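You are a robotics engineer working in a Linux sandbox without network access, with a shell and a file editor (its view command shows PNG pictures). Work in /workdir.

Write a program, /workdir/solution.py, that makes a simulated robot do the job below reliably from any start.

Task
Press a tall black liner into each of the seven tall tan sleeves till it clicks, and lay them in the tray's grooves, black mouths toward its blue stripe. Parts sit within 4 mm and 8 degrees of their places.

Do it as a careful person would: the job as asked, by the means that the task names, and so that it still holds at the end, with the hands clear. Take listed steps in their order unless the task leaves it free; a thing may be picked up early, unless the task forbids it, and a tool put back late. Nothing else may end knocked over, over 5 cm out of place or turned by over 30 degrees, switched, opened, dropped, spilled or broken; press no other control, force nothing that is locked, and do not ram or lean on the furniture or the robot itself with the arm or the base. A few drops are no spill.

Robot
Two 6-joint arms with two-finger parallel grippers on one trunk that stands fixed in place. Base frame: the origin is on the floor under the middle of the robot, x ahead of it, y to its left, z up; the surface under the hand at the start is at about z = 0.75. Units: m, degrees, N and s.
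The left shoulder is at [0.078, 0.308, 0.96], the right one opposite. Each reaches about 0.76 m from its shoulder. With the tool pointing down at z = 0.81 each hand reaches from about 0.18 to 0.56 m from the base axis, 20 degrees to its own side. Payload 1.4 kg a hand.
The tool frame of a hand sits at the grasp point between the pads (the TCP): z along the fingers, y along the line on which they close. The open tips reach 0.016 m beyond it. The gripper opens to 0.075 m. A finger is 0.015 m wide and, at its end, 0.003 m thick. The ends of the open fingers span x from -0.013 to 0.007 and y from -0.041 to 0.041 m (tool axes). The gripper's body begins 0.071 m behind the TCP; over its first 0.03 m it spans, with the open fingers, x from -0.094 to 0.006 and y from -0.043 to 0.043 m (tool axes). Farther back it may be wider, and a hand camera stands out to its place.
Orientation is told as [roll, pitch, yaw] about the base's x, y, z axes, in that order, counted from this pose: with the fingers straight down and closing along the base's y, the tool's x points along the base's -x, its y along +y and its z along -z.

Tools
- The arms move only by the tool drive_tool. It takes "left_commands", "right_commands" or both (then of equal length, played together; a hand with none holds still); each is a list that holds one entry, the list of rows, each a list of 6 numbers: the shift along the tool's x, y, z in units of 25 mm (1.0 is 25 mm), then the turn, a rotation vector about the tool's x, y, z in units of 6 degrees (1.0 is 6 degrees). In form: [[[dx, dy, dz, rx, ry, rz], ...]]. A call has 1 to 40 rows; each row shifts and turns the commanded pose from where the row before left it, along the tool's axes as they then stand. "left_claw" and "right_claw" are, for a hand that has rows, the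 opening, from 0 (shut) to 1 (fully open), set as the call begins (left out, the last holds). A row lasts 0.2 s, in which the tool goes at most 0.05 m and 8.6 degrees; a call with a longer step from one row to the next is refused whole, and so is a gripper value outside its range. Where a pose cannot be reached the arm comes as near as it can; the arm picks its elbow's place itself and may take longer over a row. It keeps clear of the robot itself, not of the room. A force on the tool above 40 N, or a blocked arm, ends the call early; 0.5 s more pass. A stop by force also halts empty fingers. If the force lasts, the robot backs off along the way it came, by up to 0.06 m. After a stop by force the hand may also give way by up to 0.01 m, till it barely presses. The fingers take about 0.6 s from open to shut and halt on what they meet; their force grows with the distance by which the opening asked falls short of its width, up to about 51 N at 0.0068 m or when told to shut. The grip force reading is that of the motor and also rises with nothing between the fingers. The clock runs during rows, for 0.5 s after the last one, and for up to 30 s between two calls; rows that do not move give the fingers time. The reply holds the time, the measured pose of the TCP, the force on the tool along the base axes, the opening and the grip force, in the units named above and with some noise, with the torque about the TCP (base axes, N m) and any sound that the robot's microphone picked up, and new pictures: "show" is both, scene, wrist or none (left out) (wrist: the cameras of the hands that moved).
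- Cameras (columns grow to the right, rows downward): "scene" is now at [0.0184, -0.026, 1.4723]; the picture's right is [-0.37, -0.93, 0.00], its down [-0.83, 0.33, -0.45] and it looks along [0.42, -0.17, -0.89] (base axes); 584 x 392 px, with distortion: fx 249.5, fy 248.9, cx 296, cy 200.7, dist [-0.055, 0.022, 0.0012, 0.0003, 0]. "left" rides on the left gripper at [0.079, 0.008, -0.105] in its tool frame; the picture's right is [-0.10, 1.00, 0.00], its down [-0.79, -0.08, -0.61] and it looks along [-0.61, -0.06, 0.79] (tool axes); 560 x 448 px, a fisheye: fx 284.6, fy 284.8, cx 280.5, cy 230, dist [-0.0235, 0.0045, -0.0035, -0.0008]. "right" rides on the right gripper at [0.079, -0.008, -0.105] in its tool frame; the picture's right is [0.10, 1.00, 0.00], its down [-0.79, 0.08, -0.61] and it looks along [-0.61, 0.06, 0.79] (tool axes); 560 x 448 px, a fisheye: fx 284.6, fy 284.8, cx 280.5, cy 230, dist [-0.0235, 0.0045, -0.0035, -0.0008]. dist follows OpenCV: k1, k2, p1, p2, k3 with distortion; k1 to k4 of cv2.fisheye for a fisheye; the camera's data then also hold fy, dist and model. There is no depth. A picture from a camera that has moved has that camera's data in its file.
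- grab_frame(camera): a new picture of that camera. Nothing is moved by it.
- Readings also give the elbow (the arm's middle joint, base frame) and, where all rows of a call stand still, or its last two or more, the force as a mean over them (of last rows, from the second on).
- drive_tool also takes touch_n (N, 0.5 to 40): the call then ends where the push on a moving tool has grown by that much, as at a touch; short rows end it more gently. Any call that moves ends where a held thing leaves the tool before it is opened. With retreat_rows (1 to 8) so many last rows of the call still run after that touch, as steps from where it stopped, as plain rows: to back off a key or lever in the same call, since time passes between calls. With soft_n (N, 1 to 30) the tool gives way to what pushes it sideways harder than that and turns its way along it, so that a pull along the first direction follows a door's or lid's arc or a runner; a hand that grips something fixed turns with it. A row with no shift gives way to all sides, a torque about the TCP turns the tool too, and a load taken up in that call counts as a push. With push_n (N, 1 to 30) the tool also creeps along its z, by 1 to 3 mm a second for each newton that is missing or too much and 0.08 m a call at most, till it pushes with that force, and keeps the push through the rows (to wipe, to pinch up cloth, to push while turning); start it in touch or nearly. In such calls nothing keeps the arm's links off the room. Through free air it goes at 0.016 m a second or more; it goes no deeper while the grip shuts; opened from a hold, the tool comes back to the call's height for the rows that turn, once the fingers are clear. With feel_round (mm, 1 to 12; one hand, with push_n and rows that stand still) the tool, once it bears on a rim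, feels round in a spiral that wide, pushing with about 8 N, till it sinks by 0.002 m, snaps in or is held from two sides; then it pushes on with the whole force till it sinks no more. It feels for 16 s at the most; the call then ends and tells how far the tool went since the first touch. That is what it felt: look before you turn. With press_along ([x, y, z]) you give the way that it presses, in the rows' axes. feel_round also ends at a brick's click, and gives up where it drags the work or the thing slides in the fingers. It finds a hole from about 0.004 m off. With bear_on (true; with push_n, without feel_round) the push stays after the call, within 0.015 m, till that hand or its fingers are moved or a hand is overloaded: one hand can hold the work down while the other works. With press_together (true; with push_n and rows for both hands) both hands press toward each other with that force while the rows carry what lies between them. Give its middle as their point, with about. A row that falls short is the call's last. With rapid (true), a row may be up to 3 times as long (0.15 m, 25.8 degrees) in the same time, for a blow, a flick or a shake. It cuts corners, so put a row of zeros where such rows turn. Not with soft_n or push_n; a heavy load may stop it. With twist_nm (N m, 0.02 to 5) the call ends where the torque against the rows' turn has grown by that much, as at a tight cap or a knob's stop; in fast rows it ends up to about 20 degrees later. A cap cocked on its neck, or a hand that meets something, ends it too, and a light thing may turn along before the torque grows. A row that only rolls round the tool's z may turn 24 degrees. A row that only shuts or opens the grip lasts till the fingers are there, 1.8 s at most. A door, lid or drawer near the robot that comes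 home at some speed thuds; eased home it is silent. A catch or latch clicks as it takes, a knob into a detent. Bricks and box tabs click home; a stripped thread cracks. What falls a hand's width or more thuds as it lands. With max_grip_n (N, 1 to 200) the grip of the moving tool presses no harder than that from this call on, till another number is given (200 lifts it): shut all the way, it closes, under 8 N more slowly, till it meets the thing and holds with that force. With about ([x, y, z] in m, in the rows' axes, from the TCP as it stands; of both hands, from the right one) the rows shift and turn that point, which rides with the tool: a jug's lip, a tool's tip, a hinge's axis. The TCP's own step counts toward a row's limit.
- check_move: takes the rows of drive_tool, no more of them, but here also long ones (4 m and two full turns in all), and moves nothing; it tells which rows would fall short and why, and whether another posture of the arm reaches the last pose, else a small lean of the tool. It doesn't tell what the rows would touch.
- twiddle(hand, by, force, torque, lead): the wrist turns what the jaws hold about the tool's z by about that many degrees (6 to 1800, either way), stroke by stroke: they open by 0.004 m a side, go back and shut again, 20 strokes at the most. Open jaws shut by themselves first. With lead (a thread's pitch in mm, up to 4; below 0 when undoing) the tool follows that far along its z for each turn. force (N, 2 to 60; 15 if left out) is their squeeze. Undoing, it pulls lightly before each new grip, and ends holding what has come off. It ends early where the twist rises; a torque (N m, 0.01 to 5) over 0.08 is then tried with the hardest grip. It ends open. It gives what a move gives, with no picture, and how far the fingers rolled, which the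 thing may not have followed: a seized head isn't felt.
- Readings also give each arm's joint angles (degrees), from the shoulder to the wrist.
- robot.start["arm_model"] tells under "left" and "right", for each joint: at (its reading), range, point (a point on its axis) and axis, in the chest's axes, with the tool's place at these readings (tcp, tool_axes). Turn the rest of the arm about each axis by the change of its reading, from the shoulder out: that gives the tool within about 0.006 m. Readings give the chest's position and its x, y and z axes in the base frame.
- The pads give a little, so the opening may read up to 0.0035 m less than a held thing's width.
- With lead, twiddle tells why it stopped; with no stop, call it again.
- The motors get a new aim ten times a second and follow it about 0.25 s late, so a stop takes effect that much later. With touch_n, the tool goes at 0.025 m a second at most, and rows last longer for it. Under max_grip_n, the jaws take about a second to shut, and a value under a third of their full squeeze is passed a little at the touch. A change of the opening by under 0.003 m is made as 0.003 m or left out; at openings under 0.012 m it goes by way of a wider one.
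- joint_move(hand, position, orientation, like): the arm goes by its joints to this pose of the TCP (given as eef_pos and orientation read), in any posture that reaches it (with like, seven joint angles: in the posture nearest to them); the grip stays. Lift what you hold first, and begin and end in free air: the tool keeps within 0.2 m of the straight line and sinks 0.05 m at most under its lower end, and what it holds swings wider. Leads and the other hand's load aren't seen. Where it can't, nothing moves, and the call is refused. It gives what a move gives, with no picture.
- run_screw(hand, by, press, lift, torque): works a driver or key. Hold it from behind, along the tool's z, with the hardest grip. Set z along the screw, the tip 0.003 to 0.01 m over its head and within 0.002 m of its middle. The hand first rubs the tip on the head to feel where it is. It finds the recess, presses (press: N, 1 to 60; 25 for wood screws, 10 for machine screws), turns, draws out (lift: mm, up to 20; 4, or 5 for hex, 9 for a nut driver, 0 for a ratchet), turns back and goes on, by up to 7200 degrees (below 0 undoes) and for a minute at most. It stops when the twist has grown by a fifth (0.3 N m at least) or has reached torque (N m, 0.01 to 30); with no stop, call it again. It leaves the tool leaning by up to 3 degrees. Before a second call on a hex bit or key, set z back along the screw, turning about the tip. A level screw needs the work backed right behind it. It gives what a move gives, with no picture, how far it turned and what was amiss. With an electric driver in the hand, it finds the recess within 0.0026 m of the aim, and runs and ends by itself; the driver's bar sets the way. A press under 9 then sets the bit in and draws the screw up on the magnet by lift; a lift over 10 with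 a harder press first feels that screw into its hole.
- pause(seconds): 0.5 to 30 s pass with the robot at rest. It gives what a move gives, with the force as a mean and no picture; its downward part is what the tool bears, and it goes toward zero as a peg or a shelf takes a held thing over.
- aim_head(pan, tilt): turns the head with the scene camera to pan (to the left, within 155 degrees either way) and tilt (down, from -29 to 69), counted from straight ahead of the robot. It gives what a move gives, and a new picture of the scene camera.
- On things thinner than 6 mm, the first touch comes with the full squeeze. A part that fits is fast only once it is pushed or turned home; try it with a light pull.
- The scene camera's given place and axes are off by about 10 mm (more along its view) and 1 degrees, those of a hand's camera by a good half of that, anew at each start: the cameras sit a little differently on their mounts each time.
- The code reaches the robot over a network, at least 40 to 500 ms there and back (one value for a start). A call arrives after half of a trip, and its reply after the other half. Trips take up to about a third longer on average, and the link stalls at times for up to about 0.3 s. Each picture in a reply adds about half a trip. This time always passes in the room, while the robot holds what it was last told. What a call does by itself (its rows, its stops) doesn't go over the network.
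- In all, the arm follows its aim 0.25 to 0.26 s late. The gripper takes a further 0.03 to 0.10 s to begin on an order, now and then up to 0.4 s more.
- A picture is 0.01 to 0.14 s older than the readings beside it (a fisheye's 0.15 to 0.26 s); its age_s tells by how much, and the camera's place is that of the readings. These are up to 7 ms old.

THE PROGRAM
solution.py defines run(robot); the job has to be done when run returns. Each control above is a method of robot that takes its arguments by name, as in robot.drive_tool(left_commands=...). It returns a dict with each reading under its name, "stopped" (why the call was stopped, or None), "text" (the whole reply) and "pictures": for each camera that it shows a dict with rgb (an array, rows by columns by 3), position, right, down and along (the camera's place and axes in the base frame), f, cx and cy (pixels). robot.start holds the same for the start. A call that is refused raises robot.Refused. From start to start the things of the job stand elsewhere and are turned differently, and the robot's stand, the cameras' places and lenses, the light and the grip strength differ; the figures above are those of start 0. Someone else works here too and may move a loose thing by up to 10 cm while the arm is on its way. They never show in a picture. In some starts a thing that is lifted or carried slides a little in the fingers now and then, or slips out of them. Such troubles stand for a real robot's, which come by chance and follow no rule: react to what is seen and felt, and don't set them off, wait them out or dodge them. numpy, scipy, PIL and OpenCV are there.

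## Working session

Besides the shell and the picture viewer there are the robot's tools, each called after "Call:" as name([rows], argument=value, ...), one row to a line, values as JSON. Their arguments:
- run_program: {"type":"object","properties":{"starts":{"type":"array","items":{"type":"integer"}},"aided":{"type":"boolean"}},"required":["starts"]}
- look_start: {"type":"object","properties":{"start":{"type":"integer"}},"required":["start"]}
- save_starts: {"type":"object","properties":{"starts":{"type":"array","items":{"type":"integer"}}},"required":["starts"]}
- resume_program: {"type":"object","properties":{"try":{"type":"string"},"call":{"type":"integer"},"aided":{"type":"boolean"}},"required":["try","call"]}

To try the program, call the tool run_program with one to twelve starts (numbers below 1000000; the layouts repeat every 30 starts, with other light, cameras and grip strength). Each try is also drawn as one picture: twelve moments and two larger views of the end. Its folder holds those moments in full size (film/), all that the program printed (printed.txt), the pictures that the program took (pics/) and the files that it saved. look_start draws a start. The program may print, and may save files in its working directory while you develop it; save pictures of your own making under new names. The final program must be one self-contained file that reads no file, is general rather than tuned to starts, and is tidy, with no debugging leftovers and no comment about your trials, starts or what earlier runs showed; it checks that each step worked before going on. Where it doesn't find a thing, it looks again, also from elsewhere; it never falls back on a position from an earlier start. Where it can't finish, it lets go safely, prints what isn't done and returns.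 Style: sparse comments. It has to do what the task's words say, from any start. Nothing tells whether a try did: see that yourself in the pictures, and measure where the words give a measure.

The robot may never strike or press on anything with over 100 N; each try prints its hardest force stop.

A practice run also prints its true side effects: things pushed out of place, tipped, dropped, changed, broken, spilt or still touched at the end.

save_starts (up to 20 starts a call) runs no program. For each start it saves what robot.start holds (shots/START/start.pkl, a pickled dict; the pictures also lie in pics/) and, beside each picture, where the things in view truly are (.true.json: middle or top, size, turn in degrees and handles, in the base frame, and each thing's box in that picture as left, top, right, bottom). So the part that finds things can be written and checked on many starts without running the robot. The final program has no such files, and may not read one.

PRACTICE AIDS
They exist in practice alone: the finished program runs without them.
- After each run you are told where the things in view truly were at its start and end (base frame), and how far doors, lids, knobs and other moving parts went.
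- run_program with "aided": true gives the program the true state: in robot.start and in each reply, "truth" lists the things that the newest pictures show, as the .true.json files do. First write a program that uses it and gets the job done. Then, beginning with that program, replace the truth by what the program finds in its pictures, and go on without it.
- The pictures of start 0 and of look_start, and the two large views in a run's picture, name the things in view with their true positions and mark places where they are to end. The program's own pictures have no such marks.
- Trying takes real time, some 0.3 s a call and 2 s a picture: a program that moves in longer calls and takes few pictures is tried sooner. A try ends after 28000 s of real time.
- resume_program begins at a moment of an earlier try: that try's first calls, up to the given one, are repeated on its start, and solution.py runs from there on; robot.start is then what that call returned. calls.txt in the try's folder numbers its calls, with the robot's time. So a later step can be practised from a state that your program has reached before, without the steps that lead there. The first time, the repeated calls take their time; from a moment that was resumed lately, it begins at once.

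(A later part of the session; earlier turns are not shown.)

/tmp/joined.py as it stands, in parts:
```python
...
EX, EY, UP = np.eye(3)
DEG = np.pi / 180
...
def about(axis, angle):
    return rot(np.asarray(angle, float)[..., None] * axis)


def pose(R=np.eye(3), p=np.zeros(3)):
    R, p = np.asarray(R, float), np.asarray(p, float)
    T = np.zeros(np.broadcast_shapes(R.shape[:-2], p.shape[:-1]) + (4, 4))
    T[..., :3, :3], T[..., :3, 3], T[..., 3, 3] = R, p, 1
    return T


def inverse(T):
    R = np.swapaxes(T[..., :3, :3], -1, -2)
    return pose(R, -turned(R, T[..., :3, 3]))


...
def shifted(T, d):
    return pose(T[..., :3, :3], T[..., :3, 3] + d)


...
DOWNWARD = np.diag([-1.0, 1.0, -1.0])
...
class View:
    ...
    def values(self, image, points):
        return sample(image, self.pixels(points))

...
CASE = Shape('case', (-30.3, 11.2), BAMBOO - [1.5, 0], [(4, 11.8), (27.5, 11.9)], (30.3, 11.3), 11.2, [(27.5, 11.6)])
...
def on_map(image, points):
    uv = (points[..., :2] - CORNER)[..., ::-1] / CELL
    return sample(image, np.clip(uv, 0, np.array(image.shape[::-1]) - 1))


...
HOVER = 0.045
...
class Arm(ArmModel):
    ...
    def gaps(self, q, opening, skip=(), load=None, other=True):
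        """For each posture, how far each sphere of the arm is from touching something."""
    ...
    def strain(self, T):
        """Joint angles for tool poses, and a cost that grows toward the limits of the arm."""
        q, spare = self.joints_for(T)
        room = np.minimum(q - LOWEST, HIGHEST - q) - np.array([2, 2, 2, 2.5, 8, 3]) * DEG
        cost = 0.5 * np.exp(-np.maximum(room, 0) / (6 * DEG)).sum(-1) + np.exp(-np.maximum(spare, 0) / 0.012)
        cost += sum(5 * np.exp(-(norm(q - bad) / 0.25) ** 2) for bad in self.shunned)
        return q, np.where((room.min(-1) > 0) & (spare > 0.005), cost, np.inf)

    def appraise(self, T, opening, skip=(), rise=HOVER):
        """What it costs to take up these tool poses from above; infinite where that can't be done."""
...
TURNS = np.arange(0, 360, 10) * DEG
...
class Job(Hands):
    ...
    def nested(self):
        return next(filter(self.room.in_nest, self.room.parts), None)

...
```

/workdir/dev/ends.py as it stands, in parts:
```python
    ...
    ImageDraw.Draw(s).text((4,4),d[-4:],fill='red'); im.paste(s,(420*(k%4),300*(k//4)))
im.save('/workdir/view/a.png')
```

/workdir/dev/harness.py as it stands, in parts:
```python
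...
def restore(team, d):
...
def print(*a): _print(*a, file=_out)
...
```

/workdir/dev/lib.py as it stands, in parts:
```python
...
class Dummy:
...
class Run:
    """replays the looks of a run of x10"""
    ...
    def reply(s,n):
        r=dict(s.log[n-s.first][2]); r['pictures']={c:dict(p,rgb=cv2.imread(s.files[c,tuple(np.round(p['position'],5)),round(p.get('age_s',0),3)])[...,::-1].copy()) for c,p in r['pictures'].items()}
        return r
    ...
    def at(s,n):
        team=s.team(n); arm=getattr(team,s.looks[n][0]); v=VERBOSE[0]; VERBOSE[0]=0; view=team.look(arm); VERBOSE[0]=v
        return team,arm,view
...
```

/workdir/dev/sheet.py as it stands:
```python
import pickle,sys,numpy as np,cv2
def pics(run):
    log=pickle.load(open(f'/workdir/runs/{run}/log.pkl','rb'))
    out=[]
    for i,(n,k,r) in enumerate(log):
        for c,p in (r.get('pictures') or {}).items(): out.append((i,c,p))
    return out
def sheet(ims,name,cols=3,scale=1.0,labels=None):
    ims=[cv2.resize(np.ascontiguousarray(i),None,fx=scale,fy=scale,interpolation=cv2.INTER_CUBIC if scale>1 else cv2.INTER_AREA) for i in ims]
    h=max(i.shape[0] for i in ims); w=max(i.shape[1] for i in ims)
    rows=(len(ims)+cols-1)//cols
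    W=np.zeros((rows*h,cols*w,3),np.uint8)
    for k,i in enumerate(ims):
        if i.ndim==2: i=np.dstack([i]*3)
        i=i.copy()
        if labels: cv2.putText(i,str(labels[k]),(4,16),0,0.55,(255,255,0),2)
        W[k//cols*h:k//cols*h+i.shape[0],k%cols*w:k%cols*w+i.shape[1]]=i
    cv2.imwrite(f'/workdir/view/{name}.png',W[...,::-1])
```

```bash
cd /workdir/dev && cat base.py; cat q7.py | head -40; cat q11.py | head -40; cat sub.py
```

```text
import numpy as np, cv2, pickle, time
from scipy.spatial.transform import Rotation as Rot
R0 = np.diag([-1., 1., -1.])
def rpy2R(o): return Rot.from_euler('xyz', o, degrees=True).as_matrix() @ R0
def R2rpy(R): return Rot.from_matrix(R @ R0).as_euler('xyz', degrees=True)
def rotv(v): return Rot.from_rotvec(v).as_matrix()
def logR(R): return Rot.from_matrix(R).as_rotvec()
class Log:
    def __init__(s, robot):
        s.r = robot; s.log = [('start', {}, robot.start)]
    def __call__(s, name, **k):
        try:
            rep = getattr(s.r, name)(**k)
        except s.r.Refused as e:
            print('refused', name, e); return None
        s.log.append((name, k, rep)); return rep
    def save(s, n='log.pkl'): pickle.dump(s.log, open(n, 'wb'))
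from lib import *
import re
rows=[]
for d in sorted(glob.glob(f'/workdir/runs/{sys.argv[1]}_*')):
    try: R=Run(d.split('/')[-1])
    except Exception as e: continue
    lines=open(d+'/out.txt').read().split('\n')
    team=Job(Dummy(R.begin))
    tray=False
    for l in lines:
        m=re.match(r'\[(\d+)\] (\w+)',l)
        if not m: continue
        n,what=int(m[1]),m[2]
        if what=='deliver': tray='deliver tray' in l
        if what=='fetch': tray=False
        if what=='down' and tray:
            tray=False
            if n+3 not in R.looks: continue
            side,dd=R.looks[n+3]; restore(team,dict(copy.deepcopy(dd),mat=None,clutter=None)); arm=getattr(team,side); arm.reply=R.log[n][2]
            T=arm.tool(); w=arm.opening()/2
            low=lambda xs: carried(T,grid(xs,[-w-.003,w+.003],[.016]))[:,2].min()*1e3
            g=lambda k:[np.array(t['centre'][:2])*1e3 for t in R.truth(k) if t['name'].startswith('striped')]
            a,b,c=g(n-3),g(n),g(n+2)
            if not(a and b and c): continue
            f=np.array(R.log[n][2][side+'_ft_force'])
            rows.append((np.degrees(np.arcsin(T[2,0])),low([-.004,.007]),low([-.013,.007]),norm(b[0]-a[0]),norm(c[0]-b[0]),f[2],np.degrees(np.arcsin(T[2,1]))))
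a=np.array(rows); print(len(a)); np.save('/tmp/lay.npy',a)
for lo,hi in ((-90,-35),(-35,-25),(-25,-15),(-15,-5),(-5,5),(5,15),(15,25),(25,35),(35,90)):
    m=(a[:,0]>lo)&(a[:,0]<=hi)
    if m.any(): print(lo,hi,m.sum(),'low',np.percentile(a[m,1],[10,50,90]),'low13',np.percentile(a[m,2],[10,50,90]),'shift before',a[m,3].mean().round(2),'after',a[m,4].mean().round(2),(a[m,4]>1.5).mean().round(2))
for k in (1,2):
  for lo in range(752,770,1):
    m=(a[:,k]>lo)&(a[:,k]<=lo+1)
    if m.any(): print(k,lo,m.sum(),a[m,3].mean().round(2),a[m,4].mean().round(2),(a[m,4]>1.5).mean().round(2))
from lib import *
import re
for d in sorted(glob.glob(f'/workdir/runs/{sys.argv[1]}_*')):
    R=Run(d.split('/')[-1]); team=Job(Dummy(R.begin)); prev=None; txt=open(d+'/out.txt').read()
    for n in sorted(R.looks):
        side,dd=R.looks[n]; restore(team,dict(copy.deepcopy(dd),mat=None,clutter=[])); arm=getattr(team,side); arm.reply=R.log[n][2]
        if not arm.held: prev=None; continue
        try: W=R.to_true(team.room,n)
        except Exception: continue
        T=W@arm.tool(); name='liner' if arm.held.shape is LINER else 'tan'
        c=arm.held.moved(T).at(-.0015*(arm.held.shape is CASE))
        ts=[t for t in R.truth(n) if name in t['name'] and 'tall' in t['name']]
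        if not ts: continue
        t=min(ts,key=lambda t:norm(c-t['centre'])); p=carried(inverse(T),np.array([t['centre']]))[0]*1e3
        if norm(c-t['centre'])>.04: continue
        dt=t['tilt']-np.degrees(np.arccos(arm.held.moved(T).axis[2]))
        slid=bool(re.search(rf'\[{n}\] held.*\nthe \w+ (slid|is held)',txt))
        if slid or prev is not None and (norm(p-prev[0])>5.5 or abs(dt-prev[1])>7): print(d[-4:],n,'SLID'*slid,arm.held.shape.name,'true in tool',p.round(1),'was',prev and prev[0].round(1),'belief',(arm.held.centre*1e3).round(1),'dtilt',round(dt),prev and round(prev[1]))
        prev=p,dt
def sub(f,a,b):
    f='/workdir/src/'+f if '/' not in f else f
    s=open(f).read(); assert s.count(a)==1,(f,a,s.count(a)); open(f,'w').write(s.replace(a,b))
def cut(f,a,b,new):
    f='/workdir/src/'+f if '/' not in f else f
    s=open(f).read(); i=s.index(a); j=s.index(b,i) if b else len(s); open(f,'w').write(s[:i]+new+s[j:])
```

```bash
cd /workdir/dev && cat lib.py && cat > u1.py <<'E'
from lib import *
R=Run('043_start7047')
for n in (453,460,469):
    team=Job(Dummy(R.begin)); restore(team,pickle.load(open(f'/workdir/runs/043_start7047/state{n}.pkl','rb')))
    for a in team.arms: a.reply=R.log[n][2]
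    case=team.nested(); print(n,case.centre*1e3,case.axis, team.room.nest.where)
    leans = np.array([0, -10, 10, -20, 20]) * DEG
    touch = np.array([[0.0015 + 0.0055 * np.sign(a), 0, 0.016] for a in leans])
    hands = inverse(pose(about(EY, leans), touch))
    options = pose(p=case.at(CASE.half + 0.001)) @ pose(about(UP, TURNS) @ DOWNWARD)[:, None] @ hands
    for arm in team.arms:
        q,c=arm.strain(options); c2=arm.strain(shifted(options,HOVER*UP))[1]
        ok=np.isfinite(c+c2)
        g=arm.gaps(q[ok],0.014,(case,),other=False)
        print(arm.side,np.isfinite(c).sum(),ok.sum(),np.isfinite(arm.appraise(options,0.014,(case,))).sum(), np.sort(g.min(-1))[::-1][:6]*1e3 if len(g) else None, g.argmin(-1)[np.argsort(-g.min(-1))][:6] if len(g) else None)
    print([on_map(im,case.centre[None])*1e3 for im,h in team.room.clutter])
E
OMP_NUM_THREADS=1 python u1.py
```

```text
import sys,pickle,glob,time,json
src=''.join(open(f).read() for f in sorted(glob.glob('/workdir/src/m*.py')))
open('/tmp/joined.py','w').write(src)
exec(compile(src,'/tmp/joined.py','exec'))
np.set_printoptions(suppress=True,precision=2,linewidth=200)
from sheet import sheet
def truth(s):
    th=[]
    for c in ['scene','right','left']:
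        for t in json.load(open(f'/workdir/shots/{s}/pics/000_{c}.true.json'))['things']:
            if not any(u['name']==t['name'] and u['centre']==t['centre'] for u in th): th.append(t)
    return th
_h=open('/workdir/dev/harness.py').read()
exec(_h[:_h.index("_out = open")]); exec(open('/workdir/dev/common.py').read())
fmt=lambda x: np.round(x,2)
VERBOSE=[0]
def note(*a):
    if VERBOSE[0]: print(*[np.round(x, 2).tolist() if isinstance(x, (float, np.ndarray, tuple)) else x for x in a])
class Dummy:
    def __init__(s,start): s.start=start; s.Refused=RuntimeError
def load_team(state,start=0,reply=None,cls=None):
    team=(cls or Job)(Dummy(pickle.load(open(f'/workdir/shots/{start}/start.pkl','rb')))); restore(team,pickle.load(open(f'/workdir/runs/{state}','rb')))
    if reply:
        for a in team.arms: a.reply=reply
    return team
def log_of(run): return pickle.load(open(glob.glob(f'/workdir/runs/{run}*/log.pkl')[0],'rb'))
def full_log(run):
    """the log with the pictures put back"""
    d=glob.glob(f'/workdir/runs/{run}*')[0]; log=log_of(run)
    metas=[(f,json.load(open(f))) for f in sorted(glob.glob(d+'/pics/*.json')) if 'true' not in f]
    for n,k,r in log:
        for c,p in r['pictures'].items():
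            for f,m in metas:
                if f.endswith(c+'.json') and np.allclose(m['position'],p['position'],atol=1e-6) and abs(m.get('age_s',0)-p.get('age_s',0))<1e-6:
                    p['rgb']=cv2.imread(f[:-4]+'png')[...,::-1].copy()
    return log
def show(view,parts=(),fixtures=(),k=2):
    img=cv2.resize(view.rgb.clip(0,255).astype(np.uint8),None,fx=k,fy=k,interpolation=cv2.INTER_CUBIC)
    img[cv2.resize(view.free,None,fx=k,fy=k)<.5,2]//=2
    def dots(p,c):
        for u in view.pixels(p): cv2.circle(img,tuple(np.round((u+.5)*k-.5).astype(int).tolist()),max(1,k//2),c,-1)
    for p in parts:
        o=p.shape.outline(p.centre,p.axis,view.T[:3,3]); dots(o[0],(0,255,0))
    for f in fixtures:
        if f.where is not None: dots(carried(f.frame(),f.points),(255,0,0))
    return img[::-1,::-1]
def survey_of(run):
    """team, views and truth of a run of x1"""
    d=glob.glob(f'/workdir/runs/{run}')[0]; s=int(d.split('start')[-1])
    log=full_log(run); st=sorted(glob.glob(d+'/state*.pkl'),key=lambda f:int(f.split('state')[-1][:-4]))[0]
    start=dict(log[0][2]); team=Job(Dummy(start)); restore(team,pickle.load(open(st,'rb')))
    views=[]
    for side,i,slack in pickle.load(open(d+'/views.pkl','rb')):
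        arm=getattr(team,side)
        for a in team.arms: a.reply=log[i][2]
        v=View(arm,log[i][2],arm.other.pieces()); v.slack=slack; v.place(); views.append(v)
    return team,views,all_truth(log)
def all_truth(log):
    th=[]
    for n,k,r in log:
        for t in r.get('truth') or []:
            if not any(u['name']==t['name'] and norm(np.subtract(u['centre'],t['centre']))<.004 for u in th): th.append(t)
    return th
def to_true(room,th):
    """rigid motion from the program's frame to the true one"""
    a,b=[],[]
    for f,n in((room.tray,'striped'),(room.rack,'liner rack')):
        t=[t for t in th if t['name'].startswith(n)][-1]
        for s in(-1,1):
            p=f.where[:2]+s*.1*heading(f.where[2])[:2]; d=heading(t['yaw']*DEG)[:2]; d=d*np.sign(d@heading(f.where[2])[:2])
            a.append(p); b.append(np.array(t['centre'][:2])+s*.1*d)
    a,b=np.array(a),np.array(b); A,B=a-a.mean(0),b-b.mean(0)
    R=about(UP,np.arctan2(np.sum(A[:,0]*B[:,1]-A[:,1]*B[:,0]),np.sum(A*B)))
    return pose(R,np.r_[b.mean(0)-R[:2,:2]@a.mean(0),0])
def compare(room,th,verbose=True):
    T=to_true(room,th); out=[]
    for t in th:
        if 'tall' not in t['name']: continue
        ps=[p.moved(T) for p in room.parts if (p.shape is LINER)==('liner' in t['name'])]
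        p=min(ps,key=lambda p:norm(p.centre-t['centre']))
        e=(p.centre-t['centre'])*1e3
        ang=(np.degrees(np.arctan2(p.axis[1],p.axis[0]))-t['yaw']+180)%360-180 if t['tilt']>45 else 0
        out.append((t['name'][-6:],np.abs(e).max(),ang,np.degrees(np.arccos(p.axis[2]))-t['tilt']))
    return out
class Run:
    """replays the looks of a run of x10"""
    def __init__(s,name):
        s.dir=glob.glob(f'/workdir/runs/{name}')[0]; s.start=int(s.dir.split('start')[-1])
        s.log=pickle.load(open(s.dir+'/log.pkl','rb')); s.looks=pickle.load(open(s.dir+'/looks.pkl','rb'))
        s.first=int(open(s.dir+'/out.txt').read().split('[')[1].split(']')[0])-1 if s.log[0][2]['clock']>0 else 0
        s.files={}
        for f in glob.glob(s.dir+'/pics/*.json'):
            if 'true' not in f:
                m=json.load(open(f)); s.files[(f.split('_')[-1][:-5],tuple(np.round(m['position'],5)),round(m.get('age_s',0),3))]=f[:-4]+'png'
        s.states=sorted(int(f.split('state')[-1][:-4]) for f in glob.glob(s.dir+'/state*.pkl'))
        s.begin=s.log[0][2] if not s.first else pickle.load(open(f'/workdir/shots/{s.start}/start.pkl','rb'))
    def reply(s,n):
        r=dict(s.log[n-s.first][2]); r['pictures']={c:dict(p,rgb=cv2.imread(s.files[c,tuple(np.round(p['position'],5)),round(p.get('age_s',0),3)])[...,::-1].copy()) for c,p in r['pictures'].items()}
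        return r
    def state(s,n):
        n=max([k for k in s.states if k<=n] or s.states[:1]); return pickle.load(open(f'{s.dir}/state{n}.pkl','rb'))
    def team(s,n):
        team=Job(Dummy(s.begin)); st=s.state(n)
        restore(team,dict(copy.deepcopy(s.looks[n][1]),mat=st['mat'],clutter=st['clutter']) if n in s.looks else st)
        for a in team.arms: a.reply=s.reply(n)
        return team
    def at(s,n):
        team=s.team(n); arm=getattr(team,s.looks[n][0]); v=VERBOSE[0]; VERBOSE[0]=0; view=team.look(arm); VERBOSE[0]=v
        return team,arm,view
    def truth(s,n): return s.log[n-s.first][2].get('truth') or []
    def latest(s,n,name):
        for k in [*range(n,s.first-1,-1),*range(n,s.first+len(s.log))]:
            for t in s.truth(k):
                if t['name'].startswith(name): return t
    def to_true(s,room,n): return to_true(room,[s.latest(n,'striped'),s.latest(n,'liner rack')])
def crop(v,parts,hid,k=3,half=75,centre=None,fixtures=()):
    img=cv2.resize(v.rgb.clip(0,255).astype(np.uint8),None,fx=k,fy=k,interpolation=cv2.INTER_CUBIC); img=(255*(img/255.)**.8).astype(np.uint8)
    dots=[(u,(255,0,0),1) for f in fixtures for u in v.pixels(carried(f.frame(),f.points))]
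    for p in parts:
        pts,seen,found,pix,_=p.marks(v,3,hid)
        dots+=[(u,(0,255,0),2) for u in v.pixels(pts[seen])]+[(u,(255,0,255),1) for u in pix[found]]
    for u,c,r in dots: cv2.circle(img,tuple(np.round((u+.5)*k-.5).astype(int).tolist()),r,c,-1)
    u,w=np.clip((v.pixels((parts[0].centre if centre is None else centre)[None])[0]*k).astype(int),0,[560*k,448*k])
    return cv2.copyMakeBorder(img,*[half*k]*4,0)[w:w+2*half*k,u:u+2*half*k][::-1,::-1]
453 [373.8  -46.19 788.65] [0.   0.01 1.  ] [ 0.37 -0.05 -3.17]
right 113 111 0 [ -6.84 -11.25 -12.   -12.   -12.   -13.88] [  0   0 201 201 193   0]
left 92 76 0 [-11.06 -11.25 -12.   -13.22 -15.13 -15.75] [195 203 193 204 195 195]
[array([37.21], dtype=float32), array([36.72], dtype=float32)]
460 [373.8  -46.05 788.23] [0.01 0.01 1.  ] [ 0.37 -0.05 -3.17]
right 113 111 0 [ -7.5  -10.69 -11.25 -12.47 -12.56 -12.95] [195 217 204   0 204 231]
left 92 76 0 [-10.69 -13.07 -14.53 -15.19 -15.56 -18.93] [217 196 195 195 195 231]
[array([37.33], dtype=float32), array([37.17], dtype=float32)]
469 [373.97 -46.24 788.49] [0.   0.01 1.  ] [ 0.37 -0.05 -3.17]
right 113 111 111 [50.83 50.83 50.83 50.83 50.83 50.83] [ 1 90 91 91 91 91]
left 92 76 76 [50.83 50.83 50.83 50.83 50.83 50.83] [ 2  2  2 91 91 91]
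[array([223.03], dtype=float32), array([159.3], dtype=float32)]
```

```bash
cd /workdir/dev && cat > u2.py <<'E'
from lib import *
R=Run('043_start7047'); ims=[]
for n in (405,422,460,469):
    d=pickle.load(open(f'/workdir/runs/043_start7047/state{n}.pkl','rb'))
    im=np.zeros((240,460,3),np.uint8); im[d['mat']>0]=(40,90,160); im[d['clutter'][1][0]<0]=(200,200,0); im[d['clutter'][0][0]<0]=(255,0,0)
    ims.append(cv2.resize(im[::-1,::-1],None,fx=1.5,fy=1.5,interpolation=cv2.INTER_NEAREST))
top=np.vstack([np.hstack(ims[:2]),np.hstack(ims[2:])])
pics=[cv2.resize(list(R.reply(n)['pictures'].values())[0]['rgb'][::-1,::-1],(345,276)) for n in (417,418,419,420,454,455,456,460)]
out=np.vstack([top,np.hstack(pics[:4]),np.hstack(pics[4:])])
cv2.imwrite('/workdir/view/a.png',out[...,::-1])
E
OMP_NUM_THREADS=1 python u2.py
```

```text
(no output)
```

View /workdir/view/a.png

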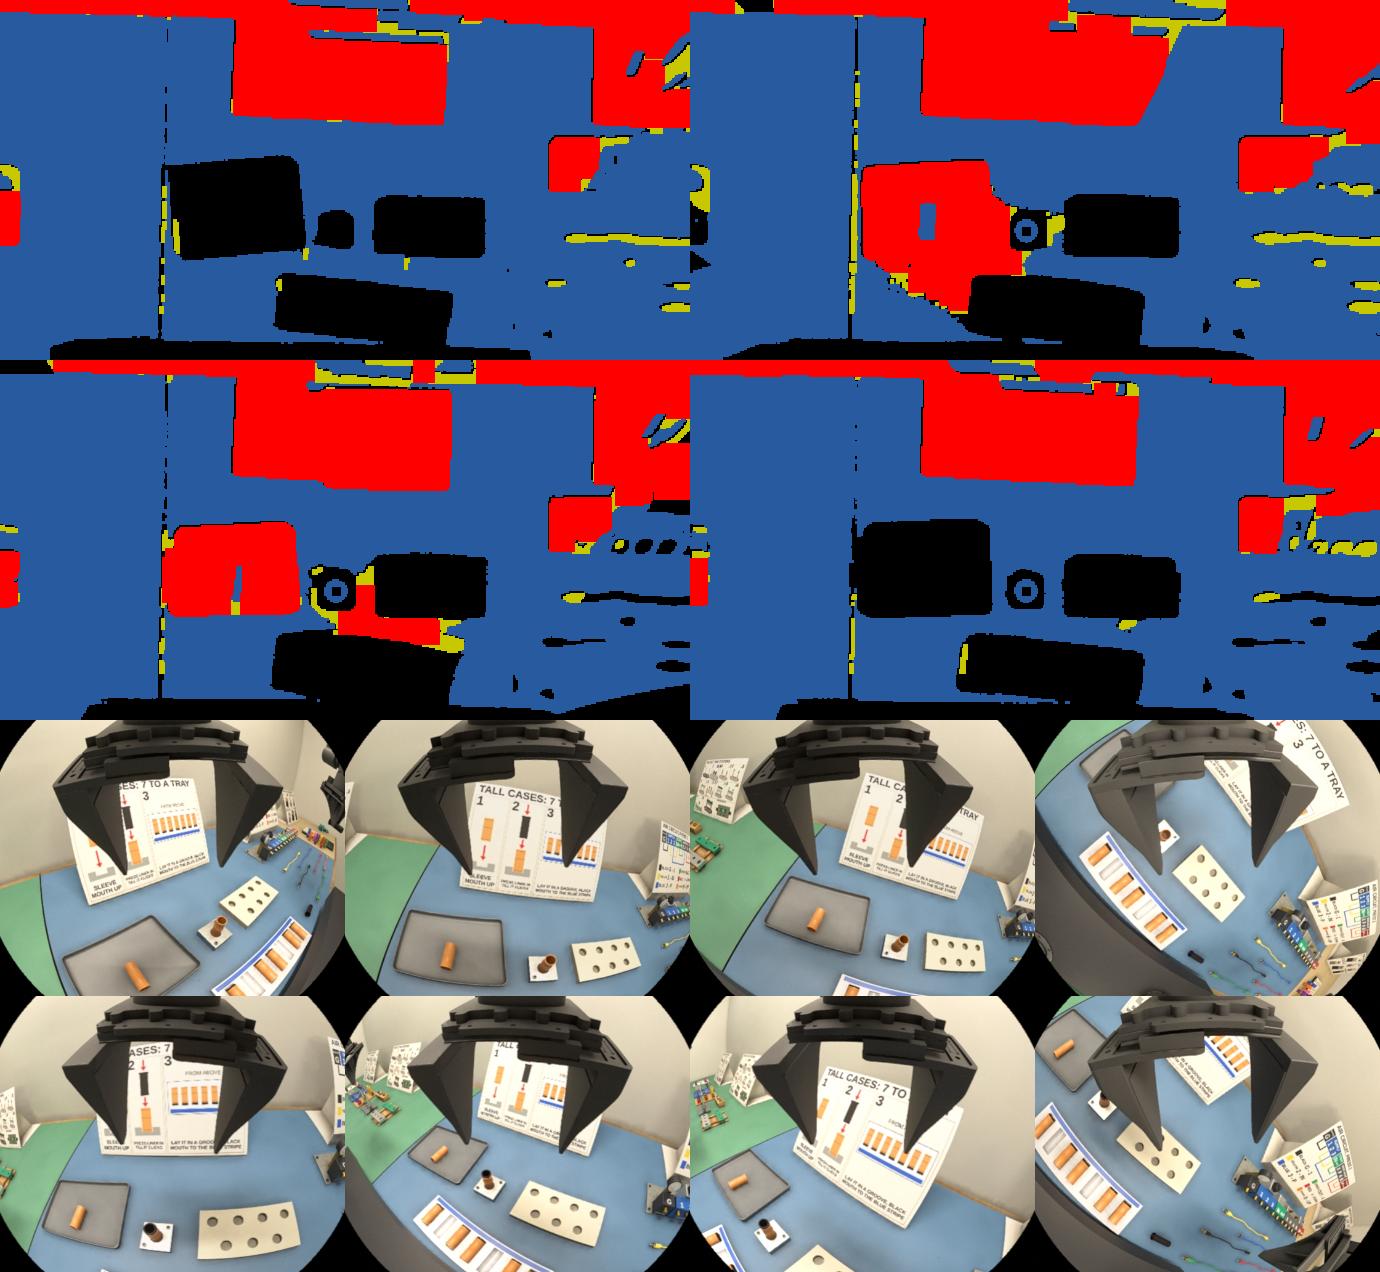

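```bash
cd /workdir && cat src/m1_view.py
```

```text
# ---------------------------------------------------------------- pictures and edge fits

FINGER_BACK = np.array([[6.9, 3.1, 14], [6.8, 4.3, 8], [6.8, 5.7, 0], [6.7, 7.5, -10], [6.9, 11.4, -20],
                        [6.9, 15.6, -30], [6.8, 20.0, -40], [7.1, 23.6, -50]]) / 1000
FINGER_SLOPE = np.array([[-10.1, 0.1, 10], [-19.2, 0.3, 0], [-28.9, 1.0, -10], [-37.6, 1.6, -20],
                         [-46.2, 2.1, -30]]) / 1000
FINGER_END = np.array([[7, 0, 16], [7, 3, 16], [-4, 0, 16], [-4, 3, 16]]) / 1000
FINGER_ROOT = np.array([[7, 25, -58], [7, 26, -68], [7, 3, -68], [-62, 3, -45], [-62, 25, -68]]) / 1000


def on_finger(points, opening, side):
    return (points + EY * opening / 2) * [1, side, 1]


def finger_pieces(opening):
    pieces = (np.vstack([FINGER_END, FINGER_BACK[:4], FINGER_SLOPE[:3]]),
              np.vstack([FINGER_BACK[3:], FINGER_SLOPE[2:], FINGER_ROOT]))
    return [on_finger(piece, opening, side) for side in (-1, 1) for piece in pieces]


def finger_edges(opening):
    rows = []
    for side in (-1, 1):
        for line, outward in ((FINGER_BACK, side), (FINGER_SLOPE, -side)):
            line = on_finger(line, opening, side)
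            rows += [(a + t * (b - a), unit(b - a), outward * EY) for a, b in zip(line, line[1:]) for t in (0.25, 0.75)]
        rows += 4 * [(on_finger(FINGER_END[:2].mean(0), opening, side), EY, np.array([0.6, 0, 0.8]))]
    return np.swapaxes(np.array(rows), 0, 1)


def sample(image, uv):
    flat = np.asarray(uv, np.float32).reshape(-1, 2)
    count = len(flat)
    flat = np.vstack([flat, np.zeros((-count % 1024 + 1024, 2), np.float32)]).reshape(-1, 1024, 2)
    values = cv2.remap(image, flat, None, cv2.INTER_LINEAR).reshape((-1,) + image.shape[2:])
    return values[:count].reshape(np.shape(uv)[:-1] + image.shape[2:])


def linearised(misfit, x, scale):
    """Robust normal equations of a function that takes a batch of parameter vectors."""
    r = misfit(x + np.vstack([np.zeros(len(x)), 1e-6 * np.eye(len(x))]))
    J = (r[1:] - r[0]) / 1e-6
    weighted = J / (scale ** 2 + 2 * r[0] ** 2)
    return weighted @ J.T, weighted @ r[0]


class View:
    """A hand camera's picture. T is the camera's pose and tool the hand's; the pixels in unmasked show
    neither arm, those in free show nothing that the arms hold either."""

    def __init__(self, arm, reply, in_the_way=(), loads=()):
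        picture = reply['pictures'][arm.side]
        self.arm, self.opening = arm, reply[arm.side + '_opening']
        self.joints, self.rest = arm.readings(reply)
        self.slack = np.zeros(6)
        self.focal = np.array([picture['f'], picture['fy']])
        self.middle = np.array([picture['cx'], picture['cy']])
        self.lens = np.r_[np.asarray(picture['dist'], float)[::-1], 1]
        self.rgb = cv2.GaussianBlur(picture['rgb'].astype(np.float32), (0, 0), 0.7)
        self.red, green, blue = cv2.split(self.rgb)
        self.light = np.maximum(self.red, blue)
        self.warmth, self.dark = self.red - blue, -self.light
        self.marks, self.finger_marks, self.changed = {}, None, []
        self.in_the_way, self.loads = in_the_way, loads
        self.place()
        redness = (self.red + 1) / (np.maximum(green, blue) + 1)
        cast = np.median(np.append(redness[(self.free > 0) & (redness < 0.78)], 0.6)) / 0.6
        tint = np.maximum(np.maximum(green, blue) - self.red / cast, self.warmth) / (self.light + 12)
        shade = self.light / np.median(self.light[self.free > 0])
        self.black = np.clip(2.7 - 3.7 * shade, 0, 1) * np.clip(2.6 - 7 * tint, 0, 1)
        self.tan = np.clip(4 * self.warmth / (self.red + 20) - 0.6, 0, 1)
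        self.either = np.maximum(self.black, self.tan)

    def place(self, margin=3):
        self.tool = self.arm.true_pose(self.joints + self.slack) @ self.rest
        self.T = self.tool @ self.arm.mount()
        self.lit = np.zeros(self.red.shape, np.uint8)
        cv2.circle(self.lit, tuple(int(c) for c in self.middle), int(1.06 * self.focal[0]), 1, -1)
        self.lit[:2], self.lit[-2:], self.lit[:, :2], self.lit[:, -2:] = 0, 0, 0, 0
        hands, loads = np.zeros((2,) + self.lit.shape, np.uint8)
        for piece in [*finger_pieces(self.opening), grid([-0.07, 0.007], np.linspace(-0.05, 0.05, 7), [-0.066, -0.09])]:
            self.fill(hands, carried(self.tool, piece))
        hands[int(self.pixels(carried(self.tool, np.array([[0.007, 0, -0.075]])))[0, 1]):] = 1
        for mask, pieces in ((hands, self.in_the_way), (loads, self.loads)):
            for piece in pieces:
                if unit(piece.mean(0) - self.T[:3, 3]) @ self.T[:3, 2] > 0.2:
                    self.fill(mask, piece)
        disc = cv2.getStructuringElement(cv2.MORPH_ELLIPSE, (2 * margin + 1,) * 2)
        self.unmasked = (self.lit & (1 - cv2.dilate(hands, disc))).astype(np.float32)
        self.free = self.unmasked * (1 - cv2.dilate(loads, disc))

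    def fill(self, mask, points, value=1):
        cv2.fillConvexPoly(mask, cv2.convexHull(np.round(self.pixels(points)).astype(np.int32)), value)

    def pixels(self, points, T=None):
        q = carried(inverse(self.T if T is None else T), np.asarray(points))
        r = np.hypot(q[..., 0], q[..., 1]) + 1e-12
        angle = np.minimum(np.arctan2(r, q[..., 2]), 1.4)
        return self.middle + self.focal * q[..., :2] * (angle * np.polyval(self.lens, angle ** 2) / r)[..., None]

    def values(self, image, points):
        return sample(image, self.pixels(points))

    def sees(self, points):
        return self.values(self.free, points) > 0.99

    def across(self, points, tangents, outward):
        """The pixels of edge points and their unit normals, pointing out of the thing."""
        at = self.pixels(points)
        normal = unit(self.pixels(points + 1e-4 * tangents) - at)[..., ::-1] * [1, -1]
        return at, normal * np.where(dot(normal, self.pixels(points + 1e-4 * outward) - at) < 0, -1, 1)[..., None]

    def edges(self, image, at, normal, reach, least, mask=None, likeness=None):
        """Seeks along each normal where the image falls most, and with it the likeness if one is given.
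        Gives: in view, found, and the pixel."""
        steps = np.arange(-reach - 1, reach + 1.01, 0.5)
        line = at[:, None] + normal[:, None] * steps[:, None]
        along = normal[:, None, ::-1] * [1, -1]
        profile = (sample(image, line - along) + sample(image, line) + sample(image, line + along)) / 3
        free = sample(self.free if mask is None else mask, line) > 0.99
        fall, weight = profile[:, :-2] - profile[:, 2:], np.ones((len(at), len(steps) - 2))
        if likeness is not None:
            inner, outer = (sample(likeness, line[:, 1:-1] + d * normal[:, None]) for d in (-2.5, 2.5))
            weight = inner * (1 - 0.75 * outer)
        fall = fall * (free[:, :-2] & free[:, 2:])
        crest = fall >= 0.98 * cv2.dilate(fall, np.ones((1, 3), np.uint8))
        best = np.clip(np.argmax(fall * crest * weight * (1 - 0.4 * (steps[1:-1] / reach) ** 2), 1), 1, len(steps) - 4)
        rows = np.arange(len(at))
        a, b, c = (fall[rows, best + k] for k in (-1, 0, 1))
        offset = steps[best + 1] + np.clip(0.25 * (a - c) / np.minimum(a - 2 * b + c, -1e-6), -0.5, 0.5)
        seen = free[:, len(steps) // 2 - 2:len(steps) // 2 + 3].all(1)
        found = seen & (b * weight[rows, best] > least) & (b > 0.9 * np.maximum(a, c)) & (np.minimum(a, c) > 0)
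        return seen, found, at + normal * offset[:, None]


# ---------------------------------------------------------------- the fixtures

def rectangle(x, y, half_x, half_y, sign=1):
    rows = []
    for side in (-1, 1):
        rows += [((x + side * half_x, y + t, 0), sign * side * EX) for t in spaced(half_y)]
        rows += [((x + t, y + side * half_y, 0), sign * side * EY) for t in spaced(half_x)]
    return rows


def spaced(half, step=0.007):
    return np.linspace(0.003 - half, half - 0.003, max(2, int(2 * half / step)))


def hole(x, y, radius):
    return [((x + radius * d[0], y + radius * d[1], 0), -d) for d in heading(np.arange(8) * np.pi / 4)]


class Fixture:
    """A bright block on the table, known by the edges of its top. where is (x, y, yaw)."""

    def __init__(self, half, height, inner_edges, loose=True):
        self.half, self.top, self.loose = np.array(half), TABLE + height, loose
        outline = rectangle(0, 0, *half)
        self.points, self.outward = np.swapaxes(np.array(outline + inner_edges, float), 0, 1)
        self.outline = np.arange(len(self.points)) < len(outline)
        ends = np.abs(self.outward[:, 0]) > 0.5
        self.groups = [g for g in (self.outline & ends, self.outline & ~ends, ~self.outline) if g.any()]
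        self.where = None

    def frame(self, where=None):
        where = self.where if where is None else where
        return pose(about(UP, where[..., 2]), where * [1, 1, 0] + self.top * UP)

    def across(self, view):
        T = self.frame()
        outward = turned(T, self.outward)
        return view.across(carried(T, self.points), np.cross(UP, outward), outward)

    def guesses(self, view, scales=(1,)):
        """The likeliest places in a picture, from a template match on its top view."""
        cell, corner = 0.003, np.array([0.08, -0.62])
        xy = corner + cell * np.moveaxis(np.mgrid[:250, :380], 0, -1)
        uv = view.pixels(np.dstack([xy, np.full(xy.shape[:2], self.top)]))
        free = (sample(view.free, uv) > 0.99).astype(np.float32)
        bright = np.log(sample(view.red, uv) + 25)
        bright = cv2.GaussianBlur(np.clip(bright - np.median(bright[free > 0]), 0, 0.6) * free, (0, 0), 1)
        bright += 0.3 * (1 - cv2.GaussianBlur(free, (0, 0), 1))
        size = int(norm(self.half) * 1.25 / cell) + 4
        depths = np.where(self.outline, 0.005, 0.003)[:, None]
        best, choice = np.full(free.shape, -1, np.float32), np.zeros(free.shape + (2,))
        for scale, yaw in grid(scales, np.arange(-180, 180, 4) * DEG):
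            kernel = np.zeros((2 * size + 1,) * 2, np.float32)
            for sign in (-1, 1):
                p = (self.points + sign * depths * self.outward) @ about(UP, yaw).T * scale
                np.add.at(kernel, tuple(np.round(p[:, :2] / cell).astype(int).T + size), -sign / len(p))
            score = cv2.filter2D(bright, -1, kernel)
            choice[score > best] = yaw, scale
            best = np.maximum(best, score)
        for _ in range(4):
            i, j = np.unravel_index(np.argmax(best), best.shape)
            yield np.r_[xy[i, j], choice[i, j, 0]]
            best[max(i - 8, 0):i + 9, max(j - 8, 0):j + 9] = -1


def fixtures():
    """The tray's stripe lies toward its own -y."""
    holes = [(x, 0.026) for x in (-0.078, -0.026, 0.026, 0.078)] + [(x, -0.026) for x in (-0.052, 0, 0.052)]
    return (Fixture((0.165, 0.05), 0.012, rectangle(0, -0.0418, 0.158, 0.0046, -1)),
            Fixture((0.104, 0.052), 0.016, [e for x, y in holes for e in hole(x, y, 0.0107)]),
            Fixture((0.0297, 0.0297), 0.018, [], loose=False))


# ---------------------------------------------------------------- calibration

ARM_DOUBT = np.r_[[0.012] * 3, [1.5 * DEG] * 3, [2 * DEG] * 3, [4 * DEG] * 3, [0.007] * 3, [0.7 * DEG] * 3,
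                  [0.5 * DEG] * 4]
SLACK = np.array([0.1, 0.08, 0.08, 0.15, 0.15, 0.15]) * DEG


class ArmModel:
    """Turns readings into true poses. errors: base (6), joint zeros (6), camera mount (6), sag (4)."""

    def __init__(self, start, side):
        self.side, self.sign = side, 1 if side == 'left' else -1
        chest = pose(np.array(start['chest axes']).T, start['chest position'])
        self.shoulder = chest @ pose(p=[0.06, 0.3 * self.sign, 0])
        self.errors = np.zeros(len(ARM_DOUBT))
        picture = start['pictures'][side]
        axes = Rotation.from_matrix(np.array([picture[k] for k in ('right', 'down', 'along')]).T).as_matrix()
        self.nominal_mount = inverse(read_pose(start, side)) @ pose(axes, picture['position'])

    def readings(self, reply):
        """The joint angles, and the small pose that makes up for their rounding."""
        q = read_joints(reply, self.side)
        return q, inverse(self.shoulder @ forward(q)) @ read_pose(reply, self.side)

    def bent(self, q, errors):
        pitch = np.cumsum(q[..., 1:4], -1)
        fore, hand = np.cos(pitch[..., 1]), np.cos(pitch[..., 2]) * np.cos(q[..., 4])
        load = np.stack([np.sin(pitch[..., 0]) + fore - 1.2, fore - 0.7, hand - 0.3,
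                         np.sin(pitch[..., 2]) * np.sin(q[..., 4])], -1)
        return errors[..., 6:12] + (errors[..., 18:22] * load) @ np.eye(6)[1:5]

    def true_pose(self, q, errors=None):
        errors = self.errors if errors is None else errors
        return self.shoulder @ twist(errors[..., :6]) @ forward(q + self.bent(q, errors))

    def joints_for(self, T):
        """Stays short of a straight elbow, where the force reading is of no use."""
        q, spare = backward(inverse(self.shoulder @ twist(self.errors[:6])) @ T, 16 * DEG)
        return q - self.bent(q - self.errors[6:12], self.errors), spare

    def mount(self, errors=None):
        return self.nominal_mount @ twist((self.errors if errors is None else errors)[..., 12:18])


class Calibration:
    """A filter over both arms' errors and the fixtures' places, fed with the edges in every picture."""

    def __init__(self, arms, room):
        self.arms, self.fixtures, self.hider = arms, room.fixtures, room.hider
        doubt = np.r_[ARM_DOUBT, ARM_DOUBT, np.ones(3 * len(self.fixtures))]
        self.mean, self.covariance = np.zeros(len(doubt)), np.diag(doubt ** 2)
        self.latest, self.ready = self.covariance.copy(), False

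    def slots(self, thing):
        size = len(ARM_DOUBT)
        if thing in self.arms:
            return size * self.arms.index(thing) + np.arange(size)
        return 2 * size + 3 * self.fixtures.index(thing) + np.arange(3)

    def state(self):
        return np.concatenate([a.errors for a in self.arms]
                              + [np.zeros(3) if f.where is None else f.where for f in self.fixtures])

    def adopt(self, x):
        for arm in self.arms:
            arm.errors = x[self.slots(arm)].copy()
        for fixture in self.known():
            fixture.where = x[self.slots(fixture)].copy()

    def known(self):
        return [f for f in self.fixtures if f.where is not None]

    def restart(self, fixture, where):
        slots = self.slots(fixture)
        fixture.where, self.mean[slots] = where.copy(), where
        self.covariance[slots], self.covariance[:, slots] = 0, 0
        self.covariance[slots, slots] = [0.01, 0.01, 1]

    def misfit(self, view):
        arm, size = view.arm, len(ARM_DOUBT)

        def residuals(x):
            mount = arm.mount(x[:, :size])
            camera = arm.true_pose(view.joints + x[:, -6:], x[:, :size]) @ view.rest @ mount
            parts = [np.zeros((len(x), 0))]
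            for fixture, (chosen, at, normal) in view.marks.items():
                k = size + 3 * self.fixtures.index(fixture)
                points = carried(fixture.frame(x[:, k:k + 3]), fixture.points[chosen])
                parts.append(dot(view.pixels(points, camera) - at, normal))
            if view.finger_marks:
                points, at, normal = view.finger_marks
                parts.append(dot(view.pixels(points, mount) - at, normal))
            return np.hstack(parts)
        return residuals

    def solve(self, views, scale=0.7, rounds=2, keep=False):
        size = len(self.mean)
        x = np.concatenate([self.state()] + [v.slack for v in views])
        prior = np.diag(np.r_[np.zeros(size), np.tile(SLACK ** -2, len(views))])
        prior[:size, :size] = np.linalg.inv(self.covariance)
        for _ in range(rounds):
            H, g = prior.copy(), prior @ (x - np.r_[self.mean, np.zeros(len(x) - size)])
            for k, view in enumerate(views):
                slots = np.r_[self.slots(view.arm), 2 * len(ARM_DOUBT):size, size + 6 * k + np.arange(6)]
                H_view, g_view = linearised(self.misfit(view), x[slots], scale)
                H[np.ix_(slots, slots)] += H_view
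                g[slots] += g_view
            x = x - np.linalg.solve(H, g)
        self.adopt(x)
        for k, view in enumerate(views):
            view.slack = x[size + 6 * k:][:6]
            view.place()
        self.latest = np.linalg.inv(H)[:size, :size]
        if keep:
            self.mean, self.covariance = x[:size], self.latest.copy()

    def pin(self):
        """Ties the frame to the fixtures as they now lie, so that it doesn't drift away from the parts."""
        slots = np.concatenate([self.slots(f) for f in self.fixtures])
        information = np.linalg.inv(self.covariance)
        information[slots, slots] += np.tile([0.0001, 0.0001, 0.001], len(self.fixtures)) ** -2
        self.covariance = np.linalg.inv(information)
        self.latest, self.ready = self.covariance.copy(), True

    def doubt(self, arm, q):
        """How far off the things in a picture may appear at these joint angles (m)."""
        slots, size = self.slots(arm), len(ARM_DOUBT)
        errors = arm.errors + np.vstack([np.zeros(size), 1e-6 * np.eye(size)])
        cameras = arm.true_pose(q[..., None, :], errors) @ arm.mount(errors)
        spots = carried(cameras, 0.12 * np.array([[-1, -1, 2], [1, -1, 2]]))
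        J = (spots[..., 1:, :, :] - spots[..., :1, :, :]).reshape(q.shape[:-1] + (size, 6)) / 1e-6
        known = [s for f in self.known()[:1] for s in self.slots(f)]
        covariance = self.latest[np.ix_(slots, slots)]
        if known:
            link = self.latest[np.ix_(slots, known)]
            covariance = covariance - link @ np.linalg.solve(self.latest[np.ix_(known, known)], link.T)
        return np.sqrt(np.einsum('...ik,ij,...jk->...', J, covariance, J) / 2)

    def clear(self, view, fixture):
        """Which of a fixture's edge points are neither hidden nor seen at a grazing angle."""
        points = carried(fixture.frame(), fixture.points)
        return (unit(view.T[:3, 3] - points)[:, 2] > 0.25) & ~self.hider(fixture)(view, points)

    def mark(self, view, reach, fixtures):
        """Finds the fixtures' edges. Gives for each how many are in view and the share that lies as foreseen."""
        view.marks, result = {}, {}
        for fixture in fixtures:
            at, normal = fixture.across(view)
            seen, found, pixel = view.edges(view.red, at, normal, reach, 5)
            seen &= self.clear(view, fixture)
            found &= seen
            view.marks[fixture] = found, pixel[found], normal[found]
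            good = found & (norm(pixel - at) < 0.9)
            shares = [(good[g].sum() + 2) / (seen[g].sum() + 2) + 0.15 for g in fixture.groups]
            result[fixture] = seen.mean(), min(good.sum() / max(seen.sum(), 1), *shares)
        return result

    def lock(self, view, fixtures, reaches, others=()):
        for reach in reaches:
            self.mark(view, reach, fixtures)
            self.solve([*others, view], max(0.7, reach / 3))
        return self.mark(view, 2, fixtures)

    def aim(self, view, span):
        """Turns the camera's assumed pose until the known fixtures roughly cover their pictures."""
        points, outward = (np.vstack([f(x) for x in self.known()])[::2] for f in (
            lambda x: carried(x.frame(), x.points[x.outline]), lambda x: turned(x.frame(), x.outward[x.outline])))
        image, pivot = cv2.GaussianBlur(np.log(view.red + 25), (0, 0), 2), pose(p=0.13 * UP)
        for step in (span / 6, span / 18):
            tries = view.T @ pivot @ pose(rot(grid(*[np.arange(-6, 7) * step] * 3))) @ inverse(pivot)
            inner, outer = (view.pixels(points + d * outward, tries) for d in (-0.004, 0.004))
            fall = np.clip(sample(image, inner) - sample(image, outer), -0.3, 0.5)
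            view.T = tries[np.argmax(np.sum(fall * sample(view.free, inner) * sample(view.free, outer), 1))]

    def find_fingers(self, view):
        points, tangents, outward = finger_edges(view.opening)
        arm, slots = view.arm, self.slots(view.arm)
        lit = view.lit.astype(np.float32)
        if view.finger_marks is None and self.covariance[slots[12], slots[12]] > 0.003 ** 2:
            tries = arm.mount() @ pose(p=grid(*[np.arange(-10, 11) * 0.002] * 2, np.arange(-4, 5) * 0.005))
            inner, outer = (view.pixels(points + d * outward, tries) for d in (-0.0015, 0.0015))
            fall = np.minimum(np.log(sample(view.light, outer) + 15) - np.log(sample(view.light, inner) + 15), 0.8)
            mount = tries[np.argmax(np.sum(fall - sample(view.light, inner) / 200, 1))]
        else:
            mount = arm.mount()
        for reach in (5, 3, 2):
            view.tool = tool = view.T @ inverse(mount)
            at, normal = view.across(carried(tool, points), turned(tool, tangents), turned(tool, outward))
            _, found, pixel = view.edges(view.dark, at, normal, reach, 5, lit)
            view.finger_marks = points[found], pixel[found], normal[found]
            H, g = linearised(lambda x: dot(view.pixels(points[found], mount @ twist(x)) - pixel[found], normal[found]),
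                              np.zeros(6), reach / 3)
            mount = mount @ twist(-np.linalg.solve(H + np.diag(ARM_DOUBT[12:18] ** -2), g))
        return mount

    def snapshot(self, views):
        """Gives a function that undoes what is learnt from now on."""
        state, places = self.state(), [f.where for f in self.fixtures]
        beliefs = self.mean.copy(), self.covariance.copy(), self.latest.copy()
        fits = [(v, v.slack.copy(), dict(v.marks)) for v in views]

        def undo():
            self.adopt(state)
            self.mean, self.covariance, self.latest = (b.copy() for b in beliefs)
            for fixture, where in zip(self.fixtures, places):
                fixture.where = where
            for view, slack, marks in fits:
                view.slack, view.marks = slack.copy(), dict(marks)
                view.place()
        return undo

    def find(self, fixture, view, others=(), scales=(1,)):
        """Seeks a fixture anywhere in the picture."""
        undo = self.snapshot([*others, view])
        rest = [f for f in view.marks if f is not fixture]
        for where in list(fixture.guesses(view, scales)):
            self.restart(fixture, where)
            for other in others:
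                other.marks.pop(fixture, None)
            in_view, share = self.lock(view, rest + [fixture], (9, 6, 4, 3, 2), others)[fixture]
            if in_view > 0.5 and share > 0.75 and all(view.marks[fixture][0][g].sum() > 7 for g in fixture.groups):
                return True
            undo()
        return False

    def locate(self, view, others=()):
        """Fits the view to the fixtures that it shows. Gives those that aren't where they should be."""
        undo = self.snapshot([*others, view])
        doubt = self.doubt(view.arm, view.joints)
        shown = [f for f, (in_view, _) in self.mark(view, 2, self.known()).items() if in_view > 0.15 or doubt > 0.01]
        amiss = []
        for span in (0, 5 * DEG, 14 * DEG)[:2 + (doubt > 0.005)] if shown else ():
            if span:
                self.aim(view, span)
            result = self.lock(view, shown, (9, 6, 4, 3, 2) if doubt > 0.003 else (5, 3, 2), others)
            good = [f for f, (in_view, share) in result.items() if in_view > 0.15 and share > 0.7]
            amiss = [f for f, (in_view, share) in result.items() if in_view > 0.4 and share < 0.5 and f.loose]
            if good and (doubt < 0.005 or (not amiss and sum(result[f][0] for f in good if f.loose) > 0.55)):
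                self.lock(view, good, (2,), others)
                return amiss
            undo()
        view.marks = {}
        return amiss
```

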